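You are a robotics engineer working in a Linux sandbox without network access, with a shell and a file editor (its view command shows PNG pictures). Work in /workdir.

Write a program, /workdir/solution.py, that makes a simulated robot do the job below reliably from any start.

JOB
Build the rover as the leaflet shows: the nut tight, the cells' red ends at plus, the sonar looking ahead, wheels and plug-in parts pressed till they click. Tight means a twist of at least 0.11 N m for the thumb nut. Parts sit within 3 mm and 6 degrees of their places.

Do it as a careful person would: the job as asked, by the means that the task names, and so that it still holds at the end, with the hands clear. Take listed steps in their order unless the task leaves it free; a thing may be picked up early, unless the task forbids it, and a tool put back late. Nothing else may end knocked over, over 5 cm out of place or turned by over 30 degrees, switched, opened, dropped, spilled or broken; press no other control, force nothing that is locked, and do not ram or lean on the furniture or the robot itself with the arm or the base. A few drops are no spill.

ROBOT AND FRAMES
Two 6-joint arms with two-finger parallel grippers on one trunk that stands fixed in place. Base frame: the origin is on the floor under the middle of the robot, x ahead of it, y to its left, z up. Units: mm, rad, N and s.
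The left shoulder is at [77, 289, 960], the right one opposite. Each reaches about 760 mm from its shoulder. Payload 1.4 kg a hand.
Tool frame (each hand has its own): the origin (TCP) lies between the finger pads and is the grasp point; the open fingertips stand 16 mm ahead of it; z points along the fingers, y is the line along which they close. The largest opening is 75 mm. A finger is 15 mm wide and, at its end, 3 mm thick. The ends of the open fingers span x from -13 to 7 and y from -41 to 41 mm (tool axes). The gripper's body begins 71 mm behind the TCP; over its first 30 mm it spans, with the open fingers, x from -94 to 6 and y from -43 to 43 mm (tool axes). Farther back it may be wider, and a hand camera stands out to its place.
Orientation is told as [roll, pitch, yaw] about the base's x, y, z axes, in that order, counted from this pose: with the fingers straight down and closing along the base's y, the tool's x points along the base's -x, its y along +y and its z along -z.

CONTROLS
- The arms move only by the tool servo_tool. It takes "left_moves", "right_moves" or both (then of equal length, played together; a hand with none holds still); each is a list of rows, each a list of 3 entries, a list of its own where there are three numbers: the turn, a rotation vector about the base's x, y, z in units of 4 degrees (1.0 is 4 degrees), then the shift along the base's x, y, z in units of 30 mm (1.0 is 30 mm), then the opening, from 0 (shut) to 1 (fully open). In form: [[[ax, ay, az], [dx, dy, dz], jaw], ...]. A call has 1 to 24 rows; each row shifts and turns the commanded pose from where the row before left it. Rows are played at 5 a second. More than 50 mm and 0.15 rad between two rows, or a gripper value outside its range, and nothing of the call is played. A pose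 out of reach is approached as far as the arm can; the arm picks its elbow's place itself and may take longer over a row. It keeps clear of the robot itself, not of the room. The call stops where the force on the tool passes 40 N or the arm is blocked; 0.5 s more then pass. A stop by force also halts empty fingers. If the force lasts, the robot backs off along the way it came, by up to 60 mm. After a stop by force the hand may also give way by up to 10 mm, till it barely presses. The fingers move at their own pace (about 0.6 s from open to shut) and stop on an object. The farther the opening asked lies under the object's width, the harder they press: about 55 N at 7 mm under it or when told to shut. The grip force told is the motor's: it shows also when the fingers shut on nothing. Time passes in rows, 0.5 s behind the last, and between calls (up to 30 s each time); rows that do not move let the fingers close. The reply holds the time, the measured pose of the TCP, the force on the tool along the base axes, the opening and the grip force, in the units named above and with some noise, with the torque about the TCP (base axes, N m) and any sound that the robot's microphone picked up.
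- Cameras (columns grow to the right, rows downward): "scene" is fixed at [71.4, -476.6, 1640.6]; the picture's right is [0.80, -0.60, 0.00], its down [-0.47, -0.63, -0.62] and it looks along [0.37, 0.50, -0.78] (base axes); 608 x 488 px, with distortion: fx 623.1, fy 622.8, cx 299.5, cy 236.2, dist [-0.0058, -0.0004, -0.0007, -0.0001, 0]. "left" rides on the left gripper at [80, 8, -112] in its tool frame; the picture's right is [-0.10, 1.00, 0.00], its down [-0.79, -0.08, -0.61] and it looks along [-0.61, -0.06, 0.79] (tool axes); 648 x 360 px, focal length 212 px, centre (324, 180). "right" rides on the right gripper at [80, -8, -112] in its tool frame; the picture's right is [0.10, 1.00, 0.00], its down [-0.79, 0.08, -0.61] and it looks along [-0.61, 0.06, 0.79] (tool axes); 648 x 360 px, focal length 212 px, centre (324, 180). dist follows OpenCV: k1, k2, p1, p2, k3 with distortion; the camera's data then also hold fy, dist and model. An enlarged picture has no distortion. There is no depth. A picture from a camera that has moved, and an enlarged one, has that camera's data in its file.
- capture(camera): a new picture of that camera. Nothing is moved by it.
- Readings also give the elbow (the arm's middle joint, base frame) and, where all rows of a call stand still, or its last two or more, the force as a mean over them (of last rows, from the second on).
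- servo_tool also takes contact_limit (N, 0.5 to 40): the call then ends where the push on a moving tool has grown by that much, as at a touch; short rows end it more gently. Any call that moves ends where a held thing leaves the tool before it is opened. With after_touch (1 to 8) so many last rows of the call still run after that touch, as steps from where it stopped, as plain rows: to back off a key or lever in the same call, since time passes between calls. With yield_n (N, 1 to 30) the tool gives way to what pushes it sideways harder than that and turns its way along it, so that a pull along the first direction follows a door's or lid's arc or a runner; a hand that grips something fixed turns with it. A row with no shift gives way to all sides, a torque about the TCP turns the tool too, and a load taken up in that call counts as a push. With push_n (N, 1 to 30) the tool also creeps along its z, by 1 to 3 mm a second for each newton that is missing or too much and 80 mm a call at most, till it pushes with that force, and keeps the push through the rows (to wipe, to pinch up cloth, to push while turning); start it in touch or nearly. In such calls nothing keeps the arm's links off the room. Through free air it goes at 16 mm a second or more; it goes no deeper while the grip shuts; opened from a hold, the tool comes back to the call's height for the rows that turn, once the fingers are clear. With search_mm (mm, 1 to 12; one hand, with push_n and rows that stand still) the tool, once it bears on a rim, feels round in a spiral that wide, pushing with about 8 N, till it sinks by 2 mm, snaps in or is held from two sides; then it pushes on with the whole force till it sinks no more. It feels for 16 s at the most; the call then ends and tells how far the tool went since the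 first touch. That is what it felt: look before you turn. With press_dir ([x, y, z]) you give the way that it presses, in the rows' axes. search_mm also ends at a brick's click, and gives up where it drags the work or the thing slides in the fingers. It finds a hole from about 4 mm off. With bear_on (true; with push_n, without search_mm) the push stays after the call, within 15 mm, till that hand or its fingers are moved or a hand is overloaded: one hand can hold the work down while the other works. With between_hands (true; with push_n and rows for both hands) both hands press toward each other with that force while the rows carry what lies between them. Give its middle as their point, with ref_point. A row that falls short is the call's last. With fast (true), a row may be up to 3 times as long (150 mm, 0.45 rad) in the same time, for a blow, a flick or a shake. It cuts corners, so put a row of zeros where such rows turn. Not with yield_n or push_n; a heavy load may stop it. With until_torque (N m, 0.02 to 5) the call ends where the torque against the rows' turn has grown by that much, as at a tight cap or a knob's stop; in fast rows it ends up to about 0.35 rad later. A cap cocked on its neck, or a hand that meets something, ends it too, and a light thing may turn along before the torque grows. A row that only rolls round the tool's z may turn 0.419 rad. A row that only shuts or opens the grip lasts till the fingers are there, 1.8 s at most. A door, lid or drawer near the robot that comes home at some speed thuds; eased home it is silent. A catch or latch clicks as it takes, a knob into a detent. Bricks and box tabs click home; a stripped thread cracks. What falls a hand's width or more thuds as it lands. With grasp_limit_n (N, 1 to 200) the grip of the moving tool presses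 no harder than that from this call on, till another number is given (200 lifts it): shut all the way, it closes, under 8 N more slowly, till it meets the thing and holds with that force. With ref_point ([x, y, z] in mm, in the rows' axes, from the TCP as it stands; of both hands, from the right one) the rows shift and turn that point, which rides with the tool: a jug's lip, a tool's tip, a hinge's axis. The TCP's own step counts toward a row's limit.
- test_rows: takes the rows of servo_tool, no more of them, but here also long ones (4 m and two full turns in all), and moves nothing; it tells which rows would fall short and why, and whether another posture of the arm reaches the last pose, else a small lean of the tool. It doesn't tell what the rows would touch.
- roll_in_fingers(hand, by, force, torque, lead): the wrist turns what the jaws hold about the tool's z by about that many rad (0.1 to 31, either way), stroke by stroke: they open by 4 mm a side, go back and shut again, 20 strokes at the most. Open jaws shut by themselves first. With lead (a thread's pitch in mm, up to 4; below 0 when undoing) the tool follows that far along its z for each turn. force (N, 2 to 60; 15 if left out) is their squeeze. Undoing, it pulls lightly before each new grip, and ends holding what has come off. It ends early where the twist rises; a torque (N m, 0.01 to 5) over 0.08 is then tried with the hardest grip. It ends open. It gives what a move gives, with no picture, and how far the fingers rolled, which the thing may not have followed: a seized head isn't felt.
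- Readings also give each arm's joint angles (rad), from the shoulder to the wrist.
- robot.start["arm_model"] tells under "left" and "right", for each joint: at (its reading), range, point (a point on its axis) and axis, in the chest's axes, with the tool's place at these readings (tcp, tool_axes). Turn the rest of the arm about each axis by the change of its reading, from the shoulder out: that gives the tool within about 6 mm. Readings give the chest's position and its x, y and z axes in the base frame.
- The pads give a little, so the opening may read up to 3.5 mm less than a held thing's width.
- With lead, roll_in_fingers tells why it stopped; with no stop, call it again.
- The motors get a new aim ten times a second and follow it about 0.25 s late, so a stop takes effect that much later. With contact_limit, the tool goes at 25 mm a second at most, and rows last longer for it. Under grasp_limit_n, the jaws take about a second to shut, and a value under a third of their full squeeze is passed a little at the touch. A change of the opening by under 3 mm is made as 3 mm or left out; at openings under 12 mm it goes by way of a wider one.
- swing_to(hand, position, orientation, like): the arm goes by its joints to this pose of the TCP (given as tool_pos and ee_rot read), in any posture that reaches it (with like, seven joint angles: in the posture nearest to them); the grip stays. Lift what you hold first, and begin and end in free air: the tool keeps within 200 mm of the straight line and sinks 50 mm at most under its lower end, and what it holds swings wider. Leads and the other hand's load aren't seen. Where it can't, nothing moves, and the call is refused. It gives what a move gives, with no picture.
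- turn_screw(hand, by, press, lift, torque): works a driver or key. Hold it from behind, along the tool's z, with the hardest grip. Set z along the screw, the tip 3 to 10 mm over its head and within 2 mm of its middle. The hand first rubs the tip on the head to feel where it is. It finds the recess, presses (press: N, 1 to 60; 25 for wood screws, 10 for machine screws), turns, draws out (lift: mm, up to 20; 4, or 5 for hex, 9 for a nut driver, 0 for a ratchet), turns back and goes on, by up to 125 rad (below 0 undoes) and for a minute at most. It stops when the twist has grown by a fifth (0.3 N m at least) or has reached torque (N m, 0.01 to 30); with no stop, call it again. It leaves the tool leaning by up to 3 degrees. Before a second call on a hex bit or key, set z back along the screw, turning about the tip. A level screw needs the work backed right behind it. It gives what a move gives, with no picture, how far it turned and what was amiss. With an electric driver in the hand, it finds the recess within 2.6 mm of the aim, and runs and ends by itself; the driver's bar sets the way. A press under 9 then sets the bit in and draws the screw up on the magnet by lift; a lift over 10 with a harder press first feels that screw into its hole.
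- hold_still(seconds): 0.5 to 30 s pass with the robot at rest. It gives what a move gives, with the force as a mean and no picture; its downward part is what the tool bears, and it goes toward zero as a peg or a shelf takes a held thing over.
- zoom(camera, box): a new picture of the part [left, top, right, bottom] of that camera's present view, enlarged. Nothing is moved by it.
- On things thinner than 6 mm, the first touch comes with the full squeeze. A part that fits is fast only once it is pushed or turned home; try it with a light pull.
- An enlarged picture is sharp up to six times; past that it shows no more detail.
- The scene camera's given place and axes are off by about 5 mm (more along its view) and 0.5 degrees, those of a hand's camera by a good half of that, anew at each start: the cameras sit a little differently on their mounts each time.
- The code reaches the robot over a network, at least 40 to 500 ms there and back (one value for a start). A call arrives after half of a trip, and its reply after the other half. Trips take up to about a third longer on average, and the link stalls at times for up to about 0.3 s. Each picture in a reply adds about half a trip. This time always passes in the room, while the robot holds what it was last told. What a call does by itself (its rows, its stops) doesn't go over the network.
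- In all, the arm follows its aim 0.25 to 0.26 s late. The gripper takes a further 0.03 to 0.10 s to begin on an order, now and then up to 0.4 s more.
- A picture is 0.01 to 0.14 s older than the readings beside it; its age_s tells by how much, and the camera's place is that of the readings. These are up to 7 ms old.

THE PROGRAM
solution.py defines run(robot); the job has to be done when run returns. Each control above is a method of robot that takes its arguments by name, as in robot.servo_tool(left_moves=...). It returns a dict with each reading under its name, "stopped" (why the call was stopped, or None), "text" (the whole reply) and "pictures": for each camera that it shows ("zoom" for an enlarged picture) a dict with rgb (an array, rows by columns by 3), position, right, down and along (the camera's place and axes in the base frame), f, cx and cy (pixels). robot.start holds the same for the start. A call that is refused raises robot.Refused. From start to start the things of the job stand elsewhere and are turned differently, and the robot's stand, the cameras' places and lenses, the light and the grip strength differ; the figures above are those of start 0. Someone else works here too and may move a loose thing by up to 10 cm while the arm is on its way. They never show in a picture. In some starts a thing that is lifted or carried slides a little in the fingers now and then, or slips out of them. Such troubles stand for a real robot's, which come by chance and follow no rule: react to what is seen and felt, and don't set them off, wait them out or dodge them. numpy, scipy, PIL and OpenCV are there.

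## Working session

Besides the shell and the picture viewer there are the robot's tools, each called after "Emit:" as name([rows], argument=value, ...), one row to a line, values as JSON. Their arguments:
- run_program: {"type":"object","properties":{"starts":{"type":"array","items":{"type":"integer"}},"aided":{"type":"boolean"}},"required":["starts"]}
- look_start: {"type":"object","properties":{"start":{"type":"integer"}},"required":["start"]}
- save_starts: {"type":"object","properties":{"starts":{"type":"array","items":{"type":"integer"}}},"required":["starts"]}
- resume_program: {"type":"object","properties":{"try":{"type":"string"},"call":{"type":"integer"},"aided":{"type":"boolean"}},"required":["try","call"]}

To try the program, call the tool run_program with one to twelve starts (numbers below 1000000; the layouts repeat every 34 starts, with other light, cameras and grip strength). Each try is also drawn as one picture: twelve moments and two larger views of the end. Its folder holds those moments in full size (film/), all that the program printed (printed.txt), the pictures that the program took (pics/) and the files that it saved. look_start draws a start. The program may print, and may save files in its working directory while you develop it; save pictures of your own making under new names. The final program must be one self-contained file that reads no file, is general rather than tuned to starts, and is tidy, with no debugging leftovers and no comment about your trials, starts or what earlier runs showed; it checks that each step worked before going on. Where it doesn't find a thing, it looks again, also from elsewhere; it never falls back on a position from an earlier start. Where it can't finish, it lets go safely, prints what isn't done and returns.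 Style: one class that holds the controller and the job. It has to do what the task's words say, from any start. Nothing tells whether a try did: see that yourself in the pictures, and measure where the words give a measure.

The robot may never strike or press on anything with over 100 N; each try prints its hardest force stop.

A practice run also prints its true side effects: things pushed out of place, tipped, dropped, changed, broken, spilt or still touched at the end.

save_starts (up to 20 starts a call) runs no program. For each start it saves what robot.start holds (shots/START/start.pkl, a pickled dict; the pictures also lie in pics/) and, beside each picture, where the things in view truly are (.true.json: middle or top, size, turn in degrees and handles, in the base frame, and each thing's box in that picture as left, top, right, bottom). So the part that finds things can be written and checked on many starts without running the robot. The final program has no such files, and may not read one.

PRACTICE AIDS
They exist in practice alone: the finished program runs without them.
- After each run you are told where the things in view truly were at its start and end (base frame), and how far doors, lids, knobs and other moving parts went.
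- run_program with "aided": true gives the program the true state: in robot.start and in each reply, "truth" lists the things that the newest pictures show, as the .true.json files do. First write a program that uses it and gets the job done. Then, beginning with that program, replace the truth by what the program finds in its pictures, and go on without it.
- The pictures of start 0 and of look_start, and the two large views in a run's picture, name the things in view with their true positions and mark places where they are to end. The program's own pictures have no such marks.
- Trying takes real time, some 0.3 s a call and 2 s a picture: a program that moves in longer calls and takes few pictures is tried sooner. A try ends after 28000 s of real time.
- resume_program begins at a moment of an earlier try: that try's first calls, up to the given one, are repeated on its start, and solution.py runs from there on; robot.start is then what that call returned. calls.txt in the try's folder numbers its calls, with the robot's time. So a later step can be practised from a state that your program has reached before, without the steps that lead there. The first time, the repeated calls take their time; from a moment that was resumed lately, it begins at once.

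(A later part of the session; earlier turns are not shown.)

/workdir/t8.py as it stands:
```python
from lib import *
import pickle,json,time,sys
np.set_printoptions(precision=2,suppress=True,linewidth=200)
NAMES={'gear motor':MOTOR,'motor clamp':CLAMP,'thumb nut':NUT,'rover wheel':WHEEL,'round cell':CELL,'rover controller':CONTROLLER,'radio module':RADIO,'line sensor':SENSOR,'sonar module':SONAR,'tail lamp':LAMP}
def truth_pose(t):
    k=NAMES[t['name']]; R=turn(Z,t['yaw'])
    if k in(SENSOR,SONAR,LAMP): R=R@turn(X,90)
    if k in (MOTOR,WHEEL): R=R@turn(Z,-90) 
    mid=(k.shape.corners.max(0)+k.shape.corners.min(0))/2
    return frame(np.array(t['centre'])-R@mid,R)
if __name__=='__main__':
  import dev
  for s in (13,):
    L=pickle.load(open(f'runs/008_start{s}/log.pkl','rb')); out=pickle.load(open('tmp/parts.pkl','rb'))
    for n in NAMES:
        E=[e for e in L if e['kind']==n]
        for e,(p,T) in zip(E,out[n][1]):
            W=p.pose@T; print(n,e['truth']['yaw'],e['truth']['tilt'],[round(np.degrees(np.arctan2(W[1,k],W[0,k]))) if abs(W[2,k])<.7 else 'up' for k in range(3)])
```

View /workdir/tmp/m.png

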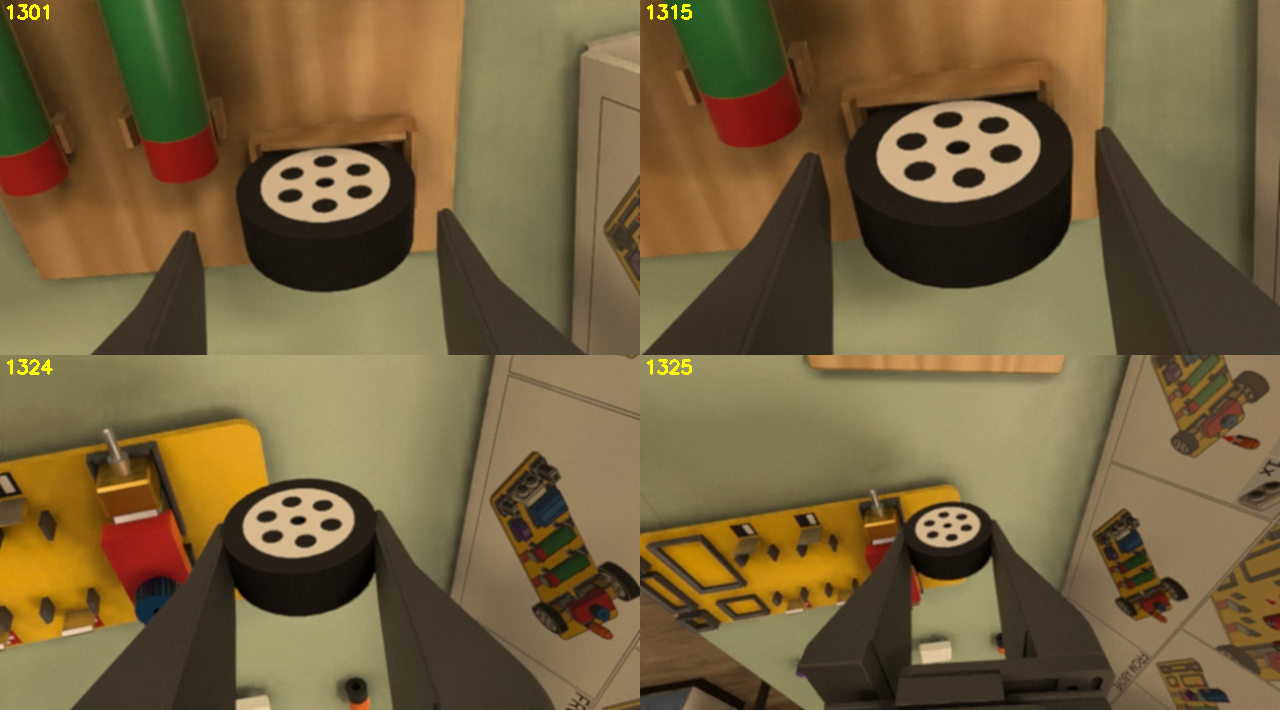

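```bash
cd /workdir; wc -l src/*.py; cat solution.py; cat devbot.py
```

```text
    68 src/a_geom.py
    78 src/b_shapes.py
   141 src/c_models.py
   170 src/d_vision.py
    52 src/d_wtints.py
   221 src/e_arm.py
   329 src/f_motion.py
   184 src/g_see.py
   150 src/g_survey.py
   103 src/h_plan.py
    93 src/h_station.py
   225 src/i_handle.py
   178 src/j_steps.py
   139 src/k_job.py
  2131 total
import sys; sys.path.insert(0,'/workdir')
from devbot import *
class D(Dev):
    def next_step(self):
        s=super().next_step()
        if 'cell' in s[0]: self.tell('step',s[0]); return None
        return s
    def recover(self): raise KeyError
@guarded
def run(robot):
    b,fresh=builder(robot,D,'046*'); b.heard=''
    b.build()
from lib import *
import pickle,time
np.set_printoptions(precision=2,suppress=True,linewidth=200)
def slim(pic):
    d=dict(vars(pic)); d['rgb']=pic.rgb.astype(np.uint8); d['arm']=pic.arm.side; d.pop('slopes',0); d['fingers']=None; return d
import re,traceback,cv2
from t8 import NAMES,truth_pose
def short(text):
    return ' '.join(l for l in text.split('\n') if not re.match(r'\s*(clock|left_|right_|chest|left joints|right joints|:)',l))[:200]
class Dev(RoverBuilder):
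    verbose=True; save=True; n=0; quiet=('load',)
    def tell(self,what,*a):
        import io
        out=io.StringIO()
        with contextlib.redirect_stdout(out): self.tell2(what,*a)
        with open('log.txt','a') as f: f.write(out.getvalue())
    def halted(self,arms):
        self.tell('halted',self.reading['stopped'],[self.force(a) for a in arms]); super().halted(arms)
    def bear(self,pushes,start,end):
        r=super().bear(pushes,start,end)
        if len(pushes)>1: self.tell('tips',*[carry(inverse(self.chassis)@self.tool(a),TIP).round(1) for a in self.arms],[round(apart(a.aim,read_tool(self.reading,a.side))[0]) for a in self.arms])
        return r
    def recover(self):
        self.tell('recover'); super().recover()
    def note(self,reply):
        super().note(reply)
        if reply.get('heard'): self.tell('heard',reply['heard'])
    def chart(self):
        super().chart(); show_map(self)
    def tell2(self,what,*a):
        c='%6.1f %s'%(self.reading['clock'],what); F=lambda g:np.r_[g[:3],np.degrees(g[3:])].round(1)
        if what in('part','load'):
            part,pic,seen=a[:3]; ref=a[3] if what=='part' else pic.tool@part.taken
            g=gap(ref,seen.pose)
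            if what=='load': g=np.kron(np.eye(2),pic.tool[:3,:3].T)@g
            print(c,part.kind.name,'%.2f'%seen.score,seen.count,F(g),'sw %.2f'%seen.swell)
            if self.save and (what=='part' or seen.score<0.55):
                import dev; self.n+=1; cv2.imwrite('v%04d_%s.jpg'%(self.reading['clock'],what),dev.draw(pic,[(part.kind.shape,seen.local)]+self.scenery(pic,part),1))
        elif what=='clue':
            kind,pic,seen=a; import dev; self.n+=1; cv2.imwrite('v%04d_%s_%.2f.jpg'%(self.reading['clock'],kind.name.replace(' ','_'),seen.score),dev.draw(pic,[(kind.shape,seen.local)],1))
            print(c,kind.name,'%.2f'%seen.score,seen.pose[:3,3].round(),seen.pose[2,:3])
        elif what=='step': checkpoint(self,'%.0f %s'%(self.reading['clock'],a[0]))
        elif what=='plan': m=a[1]; print(c,a[0].kind.name,m.arm.side,'SEAT' if m.seating else m.goal[:2,3].round(),np.round(m.hold.tilts),m.hold.width)
        elif what=='ends':
            print(c,np.round(a[2],1)); self.n+=1; cv2.imwrite('v%03d_ends.png'%self.n,a[1].rgb[...,::-1].astype(np.uint8)); pickle.dump((a[0].pose,slim(a[1])),open('v%03d_ends.pkl'%self.n,'wb'))
        elif what=='inspect':
            part,pic,seen,miss=a; r=fit(pic,part.kind.shape,seen.local,self.scenery(pic,part),None,spread(8,2),(.7,.5,.4))
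            print(c,part.kind.name,'%.2f'%seen.score,seen.count,F(miss),'loose',F(gap(part.seat,inverse(self.chassis)@pic.pose@r.pose))[:3],'sw %.2f d %.0f'%(r.swell,np.linalg.norm(r.pose[:3,3])))
            import dev; self.n+=1; cv2.imwrite('v%04d_%s.jpg'%(self.reading['clock'],what),dev.draw(pic,[(part.kind.shape,seen.local)]+self.scenery(pic,part),1))
        elif what=='trim': print(c,int(a[0]),(1e3*a[1]).round().astype(int),(1e3*a[2]).round().astype(int))
        elif what=='grip': print(c,a[1],a[2],F(a[3]))
        elif what=='miss': print(c,F(a[1]))
        elif what=='press': print(c,a[0],a[2],short(a[3]))
        else: print(c,*a)
def all_truth(s):
    import json,glob
    T={}
    for f in glob.glob('/workdir/shots/%d/pics/*.true.json'%(s%34)):
        d=json.load(open(f)); d=d if isinstance(d,list) else d.get('things',d)
        for t in d: T[t['name'],tuple(np.round(t['centre']))]=t
    return list(T.values())
def from_truth(b,truth):
    ch=[t for t in truth if t['name']=='rover chassis'][0]
    b.learnt[60:]=*ch['centre'][:2],740,np.radians(ch['yaw']); b.chassis=b.resting_chassis()
    b.parts=[Part(NAMES[t['name']],truth_pose(t),6.*(NAMES[t['name']] in (WHEEL,CELL))) for t in truth if t['name'] in NAMES]
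    for p in b.parts: p.pose=tidied(p.kind,p.pose)
    b.ground[:]=0; b.bare[:]=False
    xs=np.array([p.pose[:2,3] for p in b.parts]); lo,hi=cells_of(xs.min(0)-15),cells_of(xs.max(0)+15); b.bare[lo[0]:hi[0],lo[1]:hi[1]]=True
    g=np.full(MAP_SHAPE,-999,np.float32)
    for t in truth:
        T=frame((*t['centre'][:2],0),turn(Z,t.get('yaw',0)))
        if t['name']=='wheel rest': stamp(g,shape([(block((150,130,12)),'wood')]),T)
    lf=[t for t in truth if t['name']=='leaflet']
    T=frame((*lf[0]['centre'][:2],0),turn(Z,lf[0]['yaw'])) if lf else frame((ch['centre'][0]+230,ch['centre'][1],0),turn(Z,-90))
    for k in range(12): stamp(g,shape([(block((390,10,2*min(275,30*k+30)),(0,-45+9*k,0)),'wood')]),T)
    b.ground=np.maximum(b.ground,g)
def guarded(f):
    def run(robot):
        try: f(robot)
        except Exception: print(''.join(traceback.format_exc().split('\n  File')[-3:])[-900:])
    return run
import glob,os
class Counting:
    def __init__(s,robot,n=0): s.r=robot; s.n=n; s.start=robot.start; s.Refused=robot.Refused
    def __getattr__(s,k):
        f=getattr(s.r,k)
        def g(**kw): s.n+=1; return f(**kw)
        return g
FIXED={k.name:k for k in LEAFLET_ORDER}; FIXED['chassis']=CHASSIS
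def checkpoint(b,label=''):
    class P(pickle.Pickler):
        def persistent_id(s,o): return next((n for n,k in FIXED.items() if k is o),None)
    d={k:v for k,v in vars(b).items() if k not in('robot','reading')}
    with open('ck_%d_%.1f.pkl'%(b.robot.n,b.reading['clock']),'wb') as f: P(f).dump(d)
    print('CK',b.robot.n,label)
def builder(robot,cls,runs=None):
    """a fresh builder, or one restored from the checkpoint that matches a resumed moment"""
    if robot.start['clock']<1: return cls(Counting(robot)),True
    class U(pickle.Unpickler):
        def persistent_load(s,n): return FIXED[n]
    fs=sorted(glob.glob('/workdir/runs/%s/ck_*.pkl'%(runs or '*_'+os.getcwd().split('_')[-1])))
    f=min(fs[::-1],key=lambda f:abs(float(f.split('_')[-1][:-4])-robot.start['clock']))
    b=cls.__new__(cls); vars(b).update(U(open(f,'rb')).load()); b.robot=Counting(robot,int(f.split('_')[-2])); b.reading=dict(robot.start); print('from',f,robot.start['clock']); return b,False
def start_no(): return int(re.search(r'start(\d+)',os.getcwd()).group(1))
def aided_setup(b):
    from_truth(b,all_truth(start_no()))
    for arm in b.arms: b.swing(arm,b.motors(arm))
    for arm in b.arms:
        b.travel(arm,solve(arm,frame((300,np.sign(arm.root[1])*170,1030),turn(Y,-10)@DOWN))[0],3)
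        assert b.learn_mount(arm) and b.calibrate(arm)
    checkpoint(b,'calibrated')
def fit_part(b,p):
    for _ in range(4):
        seats=[s for s in p.kind.seats if not any(q.seat is not None and q.kind is p.kind and apart(q.seat,s)[0]<5 for q in b.parts)]
        m=b.plan(p,seats); print('PLAN',p.kind.name,m and (m.arm.side,m.seating,np.round(m.hold.tilts),m.hold.width))
        b.take(p,m)
        if m.seating: r=b.seat(p,m); checkpoint(b,p.kind.name); return r
        b.put_down(p,m)

def show_map(b,name='map.png'):
    h=b.heights()-b.table(); im=cv2.applyColorMap((np.sqrt(np.clip(h,0,300)/300)*255).astype(np.uint8),cv2.COLORMAP_JET); im[b.bare&(h<1)]=(120,170,120); cv2.imwrite(name,im[::-1,::-1])
def setup(b):
    for arm in b.arms: b.swing(arm,b.motors(arm))
    b.find_chassis()
    for arm in b.arms:
        b.overlook(arm,420,b.chassis[1,3]+np.sign(arm.root[1])*200)
        assert b.learn_mount(arm) and b.calibrate(arm)
    b.survey(); show_map(b); T=all_truth(start_no())
    err=[min(np.linalg.norm(truth_pose(t)[:2,3]-p.pose[:2,3]) for t in T if NAMES.get(t['name']) is p.kind) for p in b.parts]
    print('missing',[k.name for k in b.missing()],'worst %.0f'%max(err),'|',', '.join(b.cl))
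    checkpoint(b,'surveyed')
def load_ck(f,cls=None):
    class U(pickle.Unpickler):
        def persistent_load(s,n): return FIXED[n]
    cls=cls or Dev; b=cls.__new__(cls); vars(b).update(U(open(glob.glob(f)[0],'rb')).load()); return b
```

```bash
cd /workdir; cat src/a_geom.py src/c_models.py src/e_arm.py
```

```text
import collections
import contextlib
import dataclasses
import functools
import itertools
from types import SimpleNamespace

import cv2
import numpy as np
from scipy.linalg import block_diag
from scipy.spatial import ConvexHull
from scipy.spatial.transform import Rotation

# ---------------------------------------------------------------- rigid motions

X, Y, Z = np.eye(3)


def unit(v):
    return v / (np.linalg.norm(v, axis=-1, keepdims=True) + 1e-12)


def turn(axis, degrees):
    return Rotation.from_rotvec(np.multiply(axis, np.radians(degrees))).as_matrix()


def frame(place=(0, 0, 0), axes=np.eye(3)):
    pose = np.eye(4)
    pose[:3, :3], pose[:3, 3] = axes, place
    return pose


def inverse(pose):
    return frame(-pose[:3, :3].T @ pose[:3, 3], pose[:3, :3].T)


def carry(pose, points):
    return np.asarray(points, float) @ pose[:3, :3].T + pose[:3, 3]


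def nudged(pose, step):
    """The pose shifted by step[:3] and turned about its own origin by step[3:]."""
    return frame(pose[:3, 3] + step[:3], Rotation.from_rotvec(step[3:]).as_matrix() @ pose[:3, :3])


def gap(start, goal):
    """The step that nudges start into goal."""
    return np.r_[goal[:3, 3] - start[:3, 3], Rotation.from_matrix(goal[:3, :3] @ start[:3, :3].T).as_rotvec()]


def shifted(pose, by):
    return frame(pose[:3, 3] + by, pose[:3, :3])


def square(axes):
    u, _, vt = np.linalg.svd(axes)
    return u @ vt


def angle(a, b):
    return np.degrees(np.arccos(np.clip(unit(np.asarray(a, float)) @ unit(np.asarray(b, float)), -1, 1)))


def apart(a, b):
    """Distance in mm and angle in degrees between two poses."""
    step = gap(a, b)
    return np.linalg.norm(step[:3]), np.degrees(np.linalg.norm(step[3:]))


# ---------------------------------------------------------------- the kit

DECK, AXLE, PEG, FRONT, MIDDLE, CELL_ROWS = 12.0, 69.5, 109.5, -106.5, -65.5, (19.5, -22.5)
BOARD = 6.0


def chassis_solids():
    """The chassis: x toward the plus marks, y toward the tail, z up from the table."""
    solids = [(plate(100, 245, 8.3, DECK - 4, DECK), "deck"),
              (lathe([(2.5, DECK), (2.5, 49.5), (1, 52)], (0, AXLE, 0), sides=12), "unsure"),
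              (lathe([(3, DECK), (3, 20.5), (1.5, 23)], (0, PEG, 0), sides=12), "unsure")]
    rims = socket((-20, MIDDLE), 44.6, 28.6, 5) + socket((31, MIDDLE), 18.6, 24.6, 5) + socket((0, FRONT), 36.6, 12.6, 6)
    for s in (-1, 1):
        rims += socket((27 * s, AXLE), 38.6, 20.6, 5.5) + socket((37 * s, FRONT), 14.6, 14.6, 7.5)
        for y in CELL_ROWS:
            rims += [wall((24 * s, y), 1, inner, 7.8, 10.4) for inner in (-9.3, 9.3)]
            solids.append((wall((0, y), 0, 33.2 * s, 14, 14), "unsure"))
            solids.append((block((10.6, 14, 0.1), (42.9 * s, y, DECK)), "red" if s > 0 else "black"))
    return solids + [(rim, "rim") for rim in rims]


def wall(centre, axis, inner, length, height):
    """A wall on the deck whose face, with a lead-in at its top, lies at inner along the axis from the centre."""
    section = [(0, 0), (3, 0), (3, height), (1.5, height), (0, height - 2)]
    points = np.array([(inner + np.sign(inner) * d, s * length / 2, z) for d, z in section for s in (-1, 1)])
    return points[:, [axis, 1 - axis, 2]] + (*centre, DECK)


def socket(centre, width, length, height):
    return [wall(centre, axis, s * inner / 2, other + 6, height)
            for axis, inner, other in ((0, width, length), (1, length, width)) for s in (-1, 1)]


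def spins(axis, count):
    return [turn(axis, 360 * k / count) for k in range(count)]


def part_kind(name, solids, size, paint, seats, alike, rests, rim=0.0, grips=(1,), table_grips=(0, 1, 2), depth=6.0,
              round_about=None, travel=None, bite=2.3, push=0, likeness=0.5, lean=25):
    """A kind of part, with z up when it is mounted and its origin in the middle of the box that the fingers take.

    alike are the turns that leave it the same, rests the axes that can be up when it lies on the table, and rim is
    how far its seat reaches up its sides. It is held along one of grips for mounting, else along one of table_grips,
    with the fingertips up to depth past its middle.
    """
    return SimpleNamespace(name=name, shape=shape(solids, 0.6), size=np.array(size, float), paint=paint, seats=seats,
                           alike=alike, rests=rests, rim=rim, grips=grips, table_grips=table_grips, depth=depth,
                           round_about=round_about, travel=travel or rim, bite=bite, push=push, likeness=likeness, lean=lean)


CHASSIS = shape(chassis_solids())
HALF_TURN = turn(Z, 180)

MOTOR = part_kind(
    "gear motor",
    [(block((24, 20, 20), (-7, 0, 0), 2), "steel"), (block((14, 20, 20), (12, 0, 0), 1), "gold"),
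     (lathe([(3.8, 19), (3.8, 24.7)], axis=0, sides=16), "steel"),
     (lathe([(1.9, 24.7), (1.9, 35.5), (1, 37)], axis=0, sides=16), "steel")],
    (38, 20, 20), "gold", [frame((27, AXLE, 22)), frame((-27, AXLE, 22), HALF_TURN)], spins(X, 4), (Z, X),
    rim=5.5, table_grips=(1, 2), likeness=0.36)
CLAMP = part_kind(
    "motor clamp",
    [(plate(58, 27, 2.2, -2.65, 6.45), "red"), (lathe([(2.9, -2.7), (2.9, 6.5)], sides=16), "black")]
    + [(block((13.7, 3, 3.8), (x, y, -4.55)), "red") for x in (-20, 20) for y in (-12, 12)],
    (58, 27, 12.9), "red", [frame((0, AXLE, 34.65))], spins(Z, 2), (Z, Y, -Z, X), depth=3, travel=20, bite=5)
NUT = part_kind(
    "thumb nut",
    [(lathe([(9.8, -3), (9.8, 7)]), "sky"), (lathe([(6.3, -7), (6.3, -3)]), "sky"),
     (lathe([(2.6, -7.05), (2.6, 7.05)], sides=16), "black")],
    (19.6, 19.6, 14), "sky", [frame((0, AXLE, 48.1))], spins(Z, 24), (Z, Y, -Z), table_grips=(0, 1), depth=3,
    round_about=2, travel=11, bite=4.2, lean=1)
WHEEL = part_kind(
    "wheel",
    [(lathe([(21.5, -7.9), (21.5, 7.9)], axis=0, sides=48), "black"),
     (lathe([(15.45, -8.2), (15.45, 8.2)], axis=0), "cream"), (lathe([(2.3, -8.25), (2.3, 8.25)], axis=0, sides=16), "black")],
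    (16, 43, 43), "black", [frame((59.6, AXLE, 22)), frame((-59.6, AXLE, 22), HALF_TURN)],
    [spin @ flip for spin in spins(X, 24) for flip in spins(Z, 2)], (Z, X), round_about=0, travel=12, bite=3.2)
CELL = part_kind(
    "cell",
    [(lathe([(8.9, -32.5), (8.9, 19.6)], axis=0), "green"), (lathe([(8.9, 19.6), (8.9, 31.5)], axis=0), "red"),
     (lathe([(4, 31.5), (4, 32.5)], axis=0, sides=16), "steel")],
    (65, 18, 18), "green", [frame((0, y, 21)) for y in CELL_ROWS], spins(X, 24), (Z, X, -X), depth=5,
    round_about=0, travel=14, push=12)
CONTROLLER = part_kind(
    "controller", [(block((44, 28, 16), bevel=1.8), "blue")],
    (44, 28, 16), "blue", [frame((-20, MIDDLE, 20))], spins(Z, 2), (Z, Y, X, -Z), rim=5, grips=(0, 1), push=16)
RADIO = part_kind(
    "radio", [(block((18, 24, 16), bevel=1.8), "purple")],
    (18, 24, 16), "purple", [frame((31, MIDDLE, 20))], spins(Z, 2), (Z, Y, X, -Z), rim=5, grips=(0, 1), push=16)
SENSOR = part_kind(
    "line sensor", [(block((14, 14, 26), bevel=1.8), "black")],
    (14, 14, 26), "black", [frame((x, FRONT, 25)) for x in (37, -37)], spins(Z, 4), (Y, Z, -Z), rim=7.5,
    depth=3, push=12)
LAMP = part_kind(
    "tail lamp",
    [(lathe([(7.8, -17.5), (7.8, -5.6)]), "black"),
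     (lathe([(7.8, -5.6), (7.8, 10.3), (6.25, 14.15), (5.4, 15.6), (1, 17.5)]), "orange")],
    (15.6, 15.6, 35), "orange", [frame((0, PEG, 29.5))], spins(Z, 24), (Y, Z), depth=3, round_about=2, travel=11,
    bite=4.2, push=12)
SONAR = part_kind(
    "sonar",
    [(block((36, 12, 28), bevel=1.8), "cream")]
    + [(lathe([(6.5, -14), (6.5, -6)], (x, 0, 3), axis=1, sides=24), "steel") for x in (-8.7, 8.7)],
    (36, 12, 28), "cream", [frame((0, FRONT, 26))], spins(Z, 1), (Y, Z, -Y, -Z, X, -X), rim=6, grips=(0,),
    table_grips=(0, 2), depth=1, push=12)
LEAFLET_ORDER = (MOTOR, CLAMP, NUT, WHEEL, CELL, CONTROLLER, RADIO, SENSOR, LAMP, SONAR)
SEARCH_ORDER = (CELL, WHEEL, MOTOR, CLAMP, CONTROLLER, RADIO, NUT, LAMP, SONAR, SENSOR)

# ---------------------------------------------------------------- the hand

TIP = np.array([-0.5, 0, 15.6])
HAND_SPHERES = np.array([(-5, 0, 2, 20), (-20, 0, -32, 34), (-44, 0, -125, 36), (88, 0, -122, 24), (45, 0, -125, 20)]
                        + [(x, y, -80, 34) for x in (-17, -72) for y in (-25, 25)])


@functools.lru_cache(maxsize=32)
def finger_shape(opening):
    """The fingers as the hand's camera sees them, in the tool's frame."""
    solids = []
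    for s in (-1, 1):
        cuts = [[(x, s * (opening / 2 + y), z) for x in (5.5, back) for y in (inner, outer)]
                for z, back, inner, outer in ((15.6, -6.6, 0.17, 2.9), (-11, -26.5, 0.17, 7.6), (-44, -75, 7.2, 21.3),
                                              (-52, -60, 7.2, 27))]
        solids += [(np.array(cuts[k] + cuts[k + 1]), paint) for k, paint in enumerate(("finger", "finger", "unsure"))]
    return shape(solids + [(block((104, opening + 60, 40), (-42, 0, -72)), "unsure")])


@functools.lru_cache(maxsize=64)
def hand_points(opening):
    """Points on the fingers' ends, and on the rest of the hand with its camera."""
    def section(z, count):
        back, outer = (np.interp(-z, (-15.6, 11, 44, 60), values) for values in ((-6.6, -26.5, -50, -94), (2.9, 7.6, 21, 26)))
        return [(x, s * (opening / 2 + y), z) for x in np.linspace(back, 5.5, count) for y in (0, outer) for s in (-1, 1)]
    ends = [point for z in (15.6, 11, 6, 0, -7) for point in section(z, 4)]
    rest = [point for z, count in ((-18, 3), (-31, 4), (-44, 4), (-52, 5)) for point in section(z, count)]
    half = max(45, opening / 2 + 26)
    rest += [(x, y, z) for x in np.linspace(-95, 7, 7) for y in np.linspace(-half, half, 7) for z in (-61, -100)]
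    rest += [(x, y, z) for x in (76, 100) for y in (-20, 0, 20) for z in (-108, -135)]
    rest += [(x, 0, -125) for x in (15, 35, 55)]
    return np.array(ends), np.array(rest)

# ---------------------------------------------------------------- the arms

DOWN = np.diag([-1.0, 1.0, -1.0])
JOINTS = [0, 1, 3, 4, 5, 6]


def arm_geometry(start, side):
    """Link lengths and limits for the angles: heading, shoulder, elbow, wrist pitch, wrist swing and roll."""
    model = start["arm_model"][side]
    chest = frame(start["chest position"], np.array(start["chest axes"]).T)
    points, axes = carry(chest, model["point"])[JOINTS], np.array(model["axis"])[JOINTS] @ chest[:3, :3].T
    tool = chest @ frame(model["tcp"], square(np.array(model["tool_axes"]).T))
    wrist = points[4] + axes[4] * (axes[4] @ (points[3] - points[4]))
    lengths = np.linalg.norm(np.diff([points[1], points[2], points[3], wrist], axis=0), axis=1)
    arm = SimpleNamespace(root=np.r_[points[0, :2], points[1, 2]], lead=np.linalg.norm((points[1] - points[0])[:2]),
                          lengths=lengths, wrist=carry(inverse(tool), wrist) * (1, 0, 1), base=np.eye(4))
    angles = solve(arm, tool)[0]
    arm.signs = np.sign(np.sum(jacobian(arm, angles)[3:].T * axes, axis=1))
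    arm.zero = angles - arm.signs * np.array(model["at"])[JOINTS]
    arm.limits = np.sort(arm.zero[:, None] + arm.signs[:, None] * np.array(model["range"])[JOINTS], axis=1)
    return arm


def solve(arm, tools):
    """The joint angles for tool poses, and by how many mm the arm could stretch farther."""
    tools = inverse(arm.base) @ tools
    x, z = tools[..., :3, 0], tools[..., :3, 2]
    wrist = tools[..., :3, 3] + tools[..., :3, :3] @ arm.wrist - arm.root
    heading = np.arctan2(wrist[..., 1], wrist[..., 0])
    out = np.stack([np.cos(heading), np.sin(heading), 0 * heading], axis=-1)
    side = np.cross(Z, out)
    swing = np.arcsin(np.clip(np.sum(z * side, axis=-1), -1, 1))
    pitch = np.arctan2(np.sum(z * out, axis=-1), z[..., 2]) % (2 * np.pi)
    plain = np.cos(pitch)[..., None] * out - np.sin(pitch)[..., None] * Z
    roll = np.arctan2(np.sum(np.cross(plain, x) * z, axis=-1), np.sum(plain * x, axis=-1))
    upper, fore, last = arm.lengths
    far, high = np.sum(wrist * out, axis=-1) - arm.lead - last * np.sin(pitch), wrist[..., 2] - last * np.cos(pitch)
    elbow = np.arccos(np.clip((far ** 2 + high ** 2 - upper ** 2 - fore ** 2) / (2 * upper * fore), -1, 1))
    shoulder = np.arctan2(far, high) - np.arctan2(fore * np.sin(elbow), upper + fore * np.cos(elbow))
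    angles = np.stack([heading, shoulder, elbow, pitch - shoulder - elbow, swing, roll], axis=-1)
    return angles, upper + fore - np.hypot(far, high)


def links(arm, angles):
    """The tool's pose, and a point on and the direction of each joint's axis."""
    heading, shoulder, elbow, pitch, swing, roll = np.moveaxis(np.asarray(angles, float), -1, 0)[..., None]
    out = np.cos(heading) * X + np.sin(heading) * Y
    side = np.cross(Z, out)
    points, lean = [arm.root + 0 * out, arm.root + arm.lead * out], 0
    for length, bend in zip(arm.lengths, (shoulder, elbow, pitch)):
        lean = lean + bend
        way = np.sin(lean) * out + np.cos(lean) * Z
        points.append(points[-1] + length * way)
    plain = np.cross(side, way)
    z = np.cos(swing) * way + np.sin(swing) * side
    x = np.cos(roll) * plain + np.sin(roll) * np.cross(z, plain)
    tool = np.zeros(out.shape[:-1] + (4, 4))
    tool[..., :3, :3] = np.stack([x, np.cross(z, x), z], axis=-1)
    tool[..., :3, 3], tool[..., 3, 3] = points[-1] - tool[..., :3, :3] @ arm.wrist, 1
    axes = np.stack([Z + 0 * out, side, side, side, -plain, z], axis=-2)
    return arm.base @ tool, carry(arm.base, np.stack([*points, points[-1]], axis=-2)), axes @ arm.base[:3, :3].T


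def jacobian(arm, angles, point=np.zeros(3)):
    """How a point that rides with the tool shifts, and how the tool turns, with each joint."""
    _, joints, axes = links(arm, angles)
    return np.vstack([np.cross(axes, point - joints).T, axes.T])


def swayed(axes, lever):
    """How a point shifts and turns with a nudge, given in some axes, of a body whose origin lies lever behind it."""
    return np.block([[axes, np.cross(axes.T, lever).T], [np.zeros((3, 3)), axes]])


def bends(arm, angles, trend):
    """How each joint's true angle departs from its reading per unit of its offset, its slack and its sag."""
    elbow = arm.lengths[0] * np.sin(angles[1])
    wrist = elbow + arm.lengths[1] * np.sin(angles[1] + angles[2])
    levers = [0, wrist / 1000 - 0.35, (wrist - elbow) / 1000 - 0.2, np.sin(angles[1:4].sum()), -np.sin(angles[4]), 0]
    return np.c_[np.eye(6), np.diag(trend), np.diag(levers)]


def spheres(arm, angles):
    """Centres and radii of spheres that cover an arm with its hand."""
    tool, joints, axes = links(arm, angles)
    hand = np.einsum("...ij,pj->...pi", tool[..., :3, :3], HAND_SPHERES[:, :3]) + tool[..., None, :3, 3]
    limbs = [joints[..., k, :] * (1 - share) + joints[..., k + 1, :] * share for k in (1, 2) for share in (0.25, 0.5, 0.75, 1)]
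    limbs = np.stack([*limbs, joints[..., 4, :], joints[..., 4, :] + 62 * axes[..., 4, :]], axis=-2)
    return np.concatenate([hand, limbs], axis=-2), np.r_[HAND_SPHERES[:, 3], [45] * 9, 38]


def clearance(arm, angles, other, other_angles):
    """For each of an arm's postures, how near it comes to the other arm in any of that one's."""
    (mine, radii), theirs = spheres(arm, angles), spheres(other, other_angles)[0]
    reach = np.linalg.norm(mine[:, None, :, None] - theirs[None, :, None], axis=-1) - radii[:, None] - radii
    return reach.min(axis=(1, 2, 3))


def read_tool(reading, side):
    return frame(reading[side + "_tool_pos"], Rotation.from_euler("xyz", reading[side + "_ee_rot"]).as_matrix() @ DOWN)


# ---------------------------------------------------------------- the map of the table

CELL_MM, MAP_CORNER, MAP_SHAPE = 2.0, np.array([0.0, -800.0]), (500, 800)
MAP_PLACES = np.dstack([*(np.indices(MAP_SHAPE) + 0.5) * CELL_MM + MAP_CORNER[:, None, None], np.zeros(MAP_SHAPE)])


def cells_of(points):
    return tuple(np.clip(((points[..., k] - MAP_CORNER[k]) / CELL_MM).astype(int), 0, MAP_SHAPE[k] - 1) for k in (0, 1))


def stamp(heights, body, pose):
    """Raise the map to the top of each of a shape's solids."""
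    for corners in body.bodies:
        points = carry(pose, corners)
        outline = cv2.convexHull(((points[:, 1::-1] - MAP_CORNER[::-1]) / CELL_MM * 16 - 8).astype(np.int32))
        low = np.maximum(outline[:, 0].min(axis=0) // 16 - 1, 0)
        high = np.maximum(outline[:, 0].max(axis=0) // 16 + 2, 0)
        window = heights[low[1]:high[1], low[0]:high[0]]
        if window.size:
            mask = cv2.fillConvexPoly(np.zeros(window.shape, np.uint8), outline - 16 * low, 1, shift=4)
            window[mask > 0] = np.maximum(window[mask > 0], points[:, 2].max())


def grown(image, mm):
    n = 2 * round(mm / CELL_MM) + 1
    return cv2.dilate(image, cv2.getStructuringElement(cv2.MORPH_ELLIPSE, (n, n)))


def joined(mask, places):
    """Those patches of the map that hold one of the places."""
    labels = cv2.connectedComponents(mask.astype(np.uint8))[1]
    return mask & np.isin(labels, [labels[cells_of(place)] for place in places])


def overlap(outlines, half):
    """Which outlines reach into the rectangle with these half sides about the origin."""
    return ((outlines.min(axis=-2) < half) & (outlines.max(axis=-2) > np.negative(half))).all(axis=-1)


def headroom(heights, poses, points):
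    """How far the lowest of the points stays above the map, for each of the poses."""
    placed = np.einsum("nij,pj->npi", poses[:, :3, :3], points, optimize=True) + poses[:, None, :3, 3]
    return (placed[..., 2] - heights[cells_of(placed)]).min(axis=1, initial=np.inf)


# ---------------------------------------------------------------- ways to hold a part


def upward(pose):
    """The part's own axis that points most nearly up."""
    k = np.argmax(np.abs(pose[2, :3]))
    return np.eye(3)[k] * np.sign(pose[2, k])


def lowest(kind, up):
    return (kind.shape.corners @ up).min()


def tidied(kind, pose):
    """Of the poses in which a part looks the same, one with a side up that is listed for its kind."""
    axes = pose[:3, :3]
    if kind.round_about is not None and abs(axes[2, kind.round_about]) < 0.7:
        axis = np.eye(3)[kind.round_about]
        up = next(rest for rest in kind.rests if rest @ axis == 0)
        axes = axes @ turn(axis, np.degrees(np.arctan2(np.cross(up, axes[2]) @ axis, up @ axes[2])))
    options = [frame(pose[:3, 3], axes @ alike) for alike in kind.alike]
    return next((p for rest in kind.rests for p in options if upward(p) @ rest > 0.5), options[0])


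def variants(kind, pose):
    """The poses in which a part looks the same and has the same side up."""
    up = upward(pose)
    return np.array([pose @ frame(axes=alike) for alike in kind.alike if up @ alike @ up > 0.999])


def lying(kind, up, place, heading):
    """The pose of a part that rests with one of its axes up."""
    other = np.roll(np.abs(up), 1)
    return frame(place - lowest(kind, up) * Z, turn(Z, heading) @ np.array([other, np.cross(up, other), up]))


def laid_flat(kind, pose, height):
    """The pose nearest to the given one in which a part rests on a level at a height."""
    up = upward(pose)
    axes = Rotation.from_rotvec(np.cross(pose[:3, :3] @ up, Z)).as_matrix() @ pose[:3, :3]
    return frame((*pose[:2, 3], height - lowest(kind, up)), axes)


def resting_poses(kind, up, spots):
    """Poses of a part at each of the (place, cost) spots with each of twelve headings, and their costs."""
    poses = np.array([[lying(kind, up, place, heading) for heading in range(0, 360, 30)] for place, _ in spots])
    return poses, np.tile([[cost] for _, cost in spots], 12)


def way_in(kind, seat):
    """The way, in the chassis's axes, that a part goes into its seat."""
    return -np.sign(seat[0, 3]) * X if kind is WHEEL else -Z


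def holds(kind, first_up, second_up, seating):
    """Tool poses in a part's frame, with the width held, that suit it with the one and with the other side up."""
    result = []
    for k in kind.grips if seating else kind.table_grips:
        across = np.eye(3)[k]
        if across @ first_up or across @ second_up:
            continue
        for degrees in range(-54, 55, 3 if first_up @ second_up == 0 else 6):
            z = turn(across, degrees) @ -first_up
            tilts = angle(z, -first_up), angle(z, -second_up)
            if tilts[1] > (kind.lean if seating else 55):
                continue
            tip = z * kind.depth
            for up, tilt, rim in zip((first_up, second_up), tilts, (0, kind.rim * seating)):
                tip = tip + up * max(0, lowest(kind, up) + rim + 2 + 6 * np.sin(np.radians(tilt)) - tip @ up)
            for y in (across, -across):
                pose = frame(tip, np.array([np.cross(y, z), y, z]).T) @ frame(-TIP)
                result.append(SimpleNamespace(pose=pose, width=kind.size[k], tilts=tilts))
    return result
```

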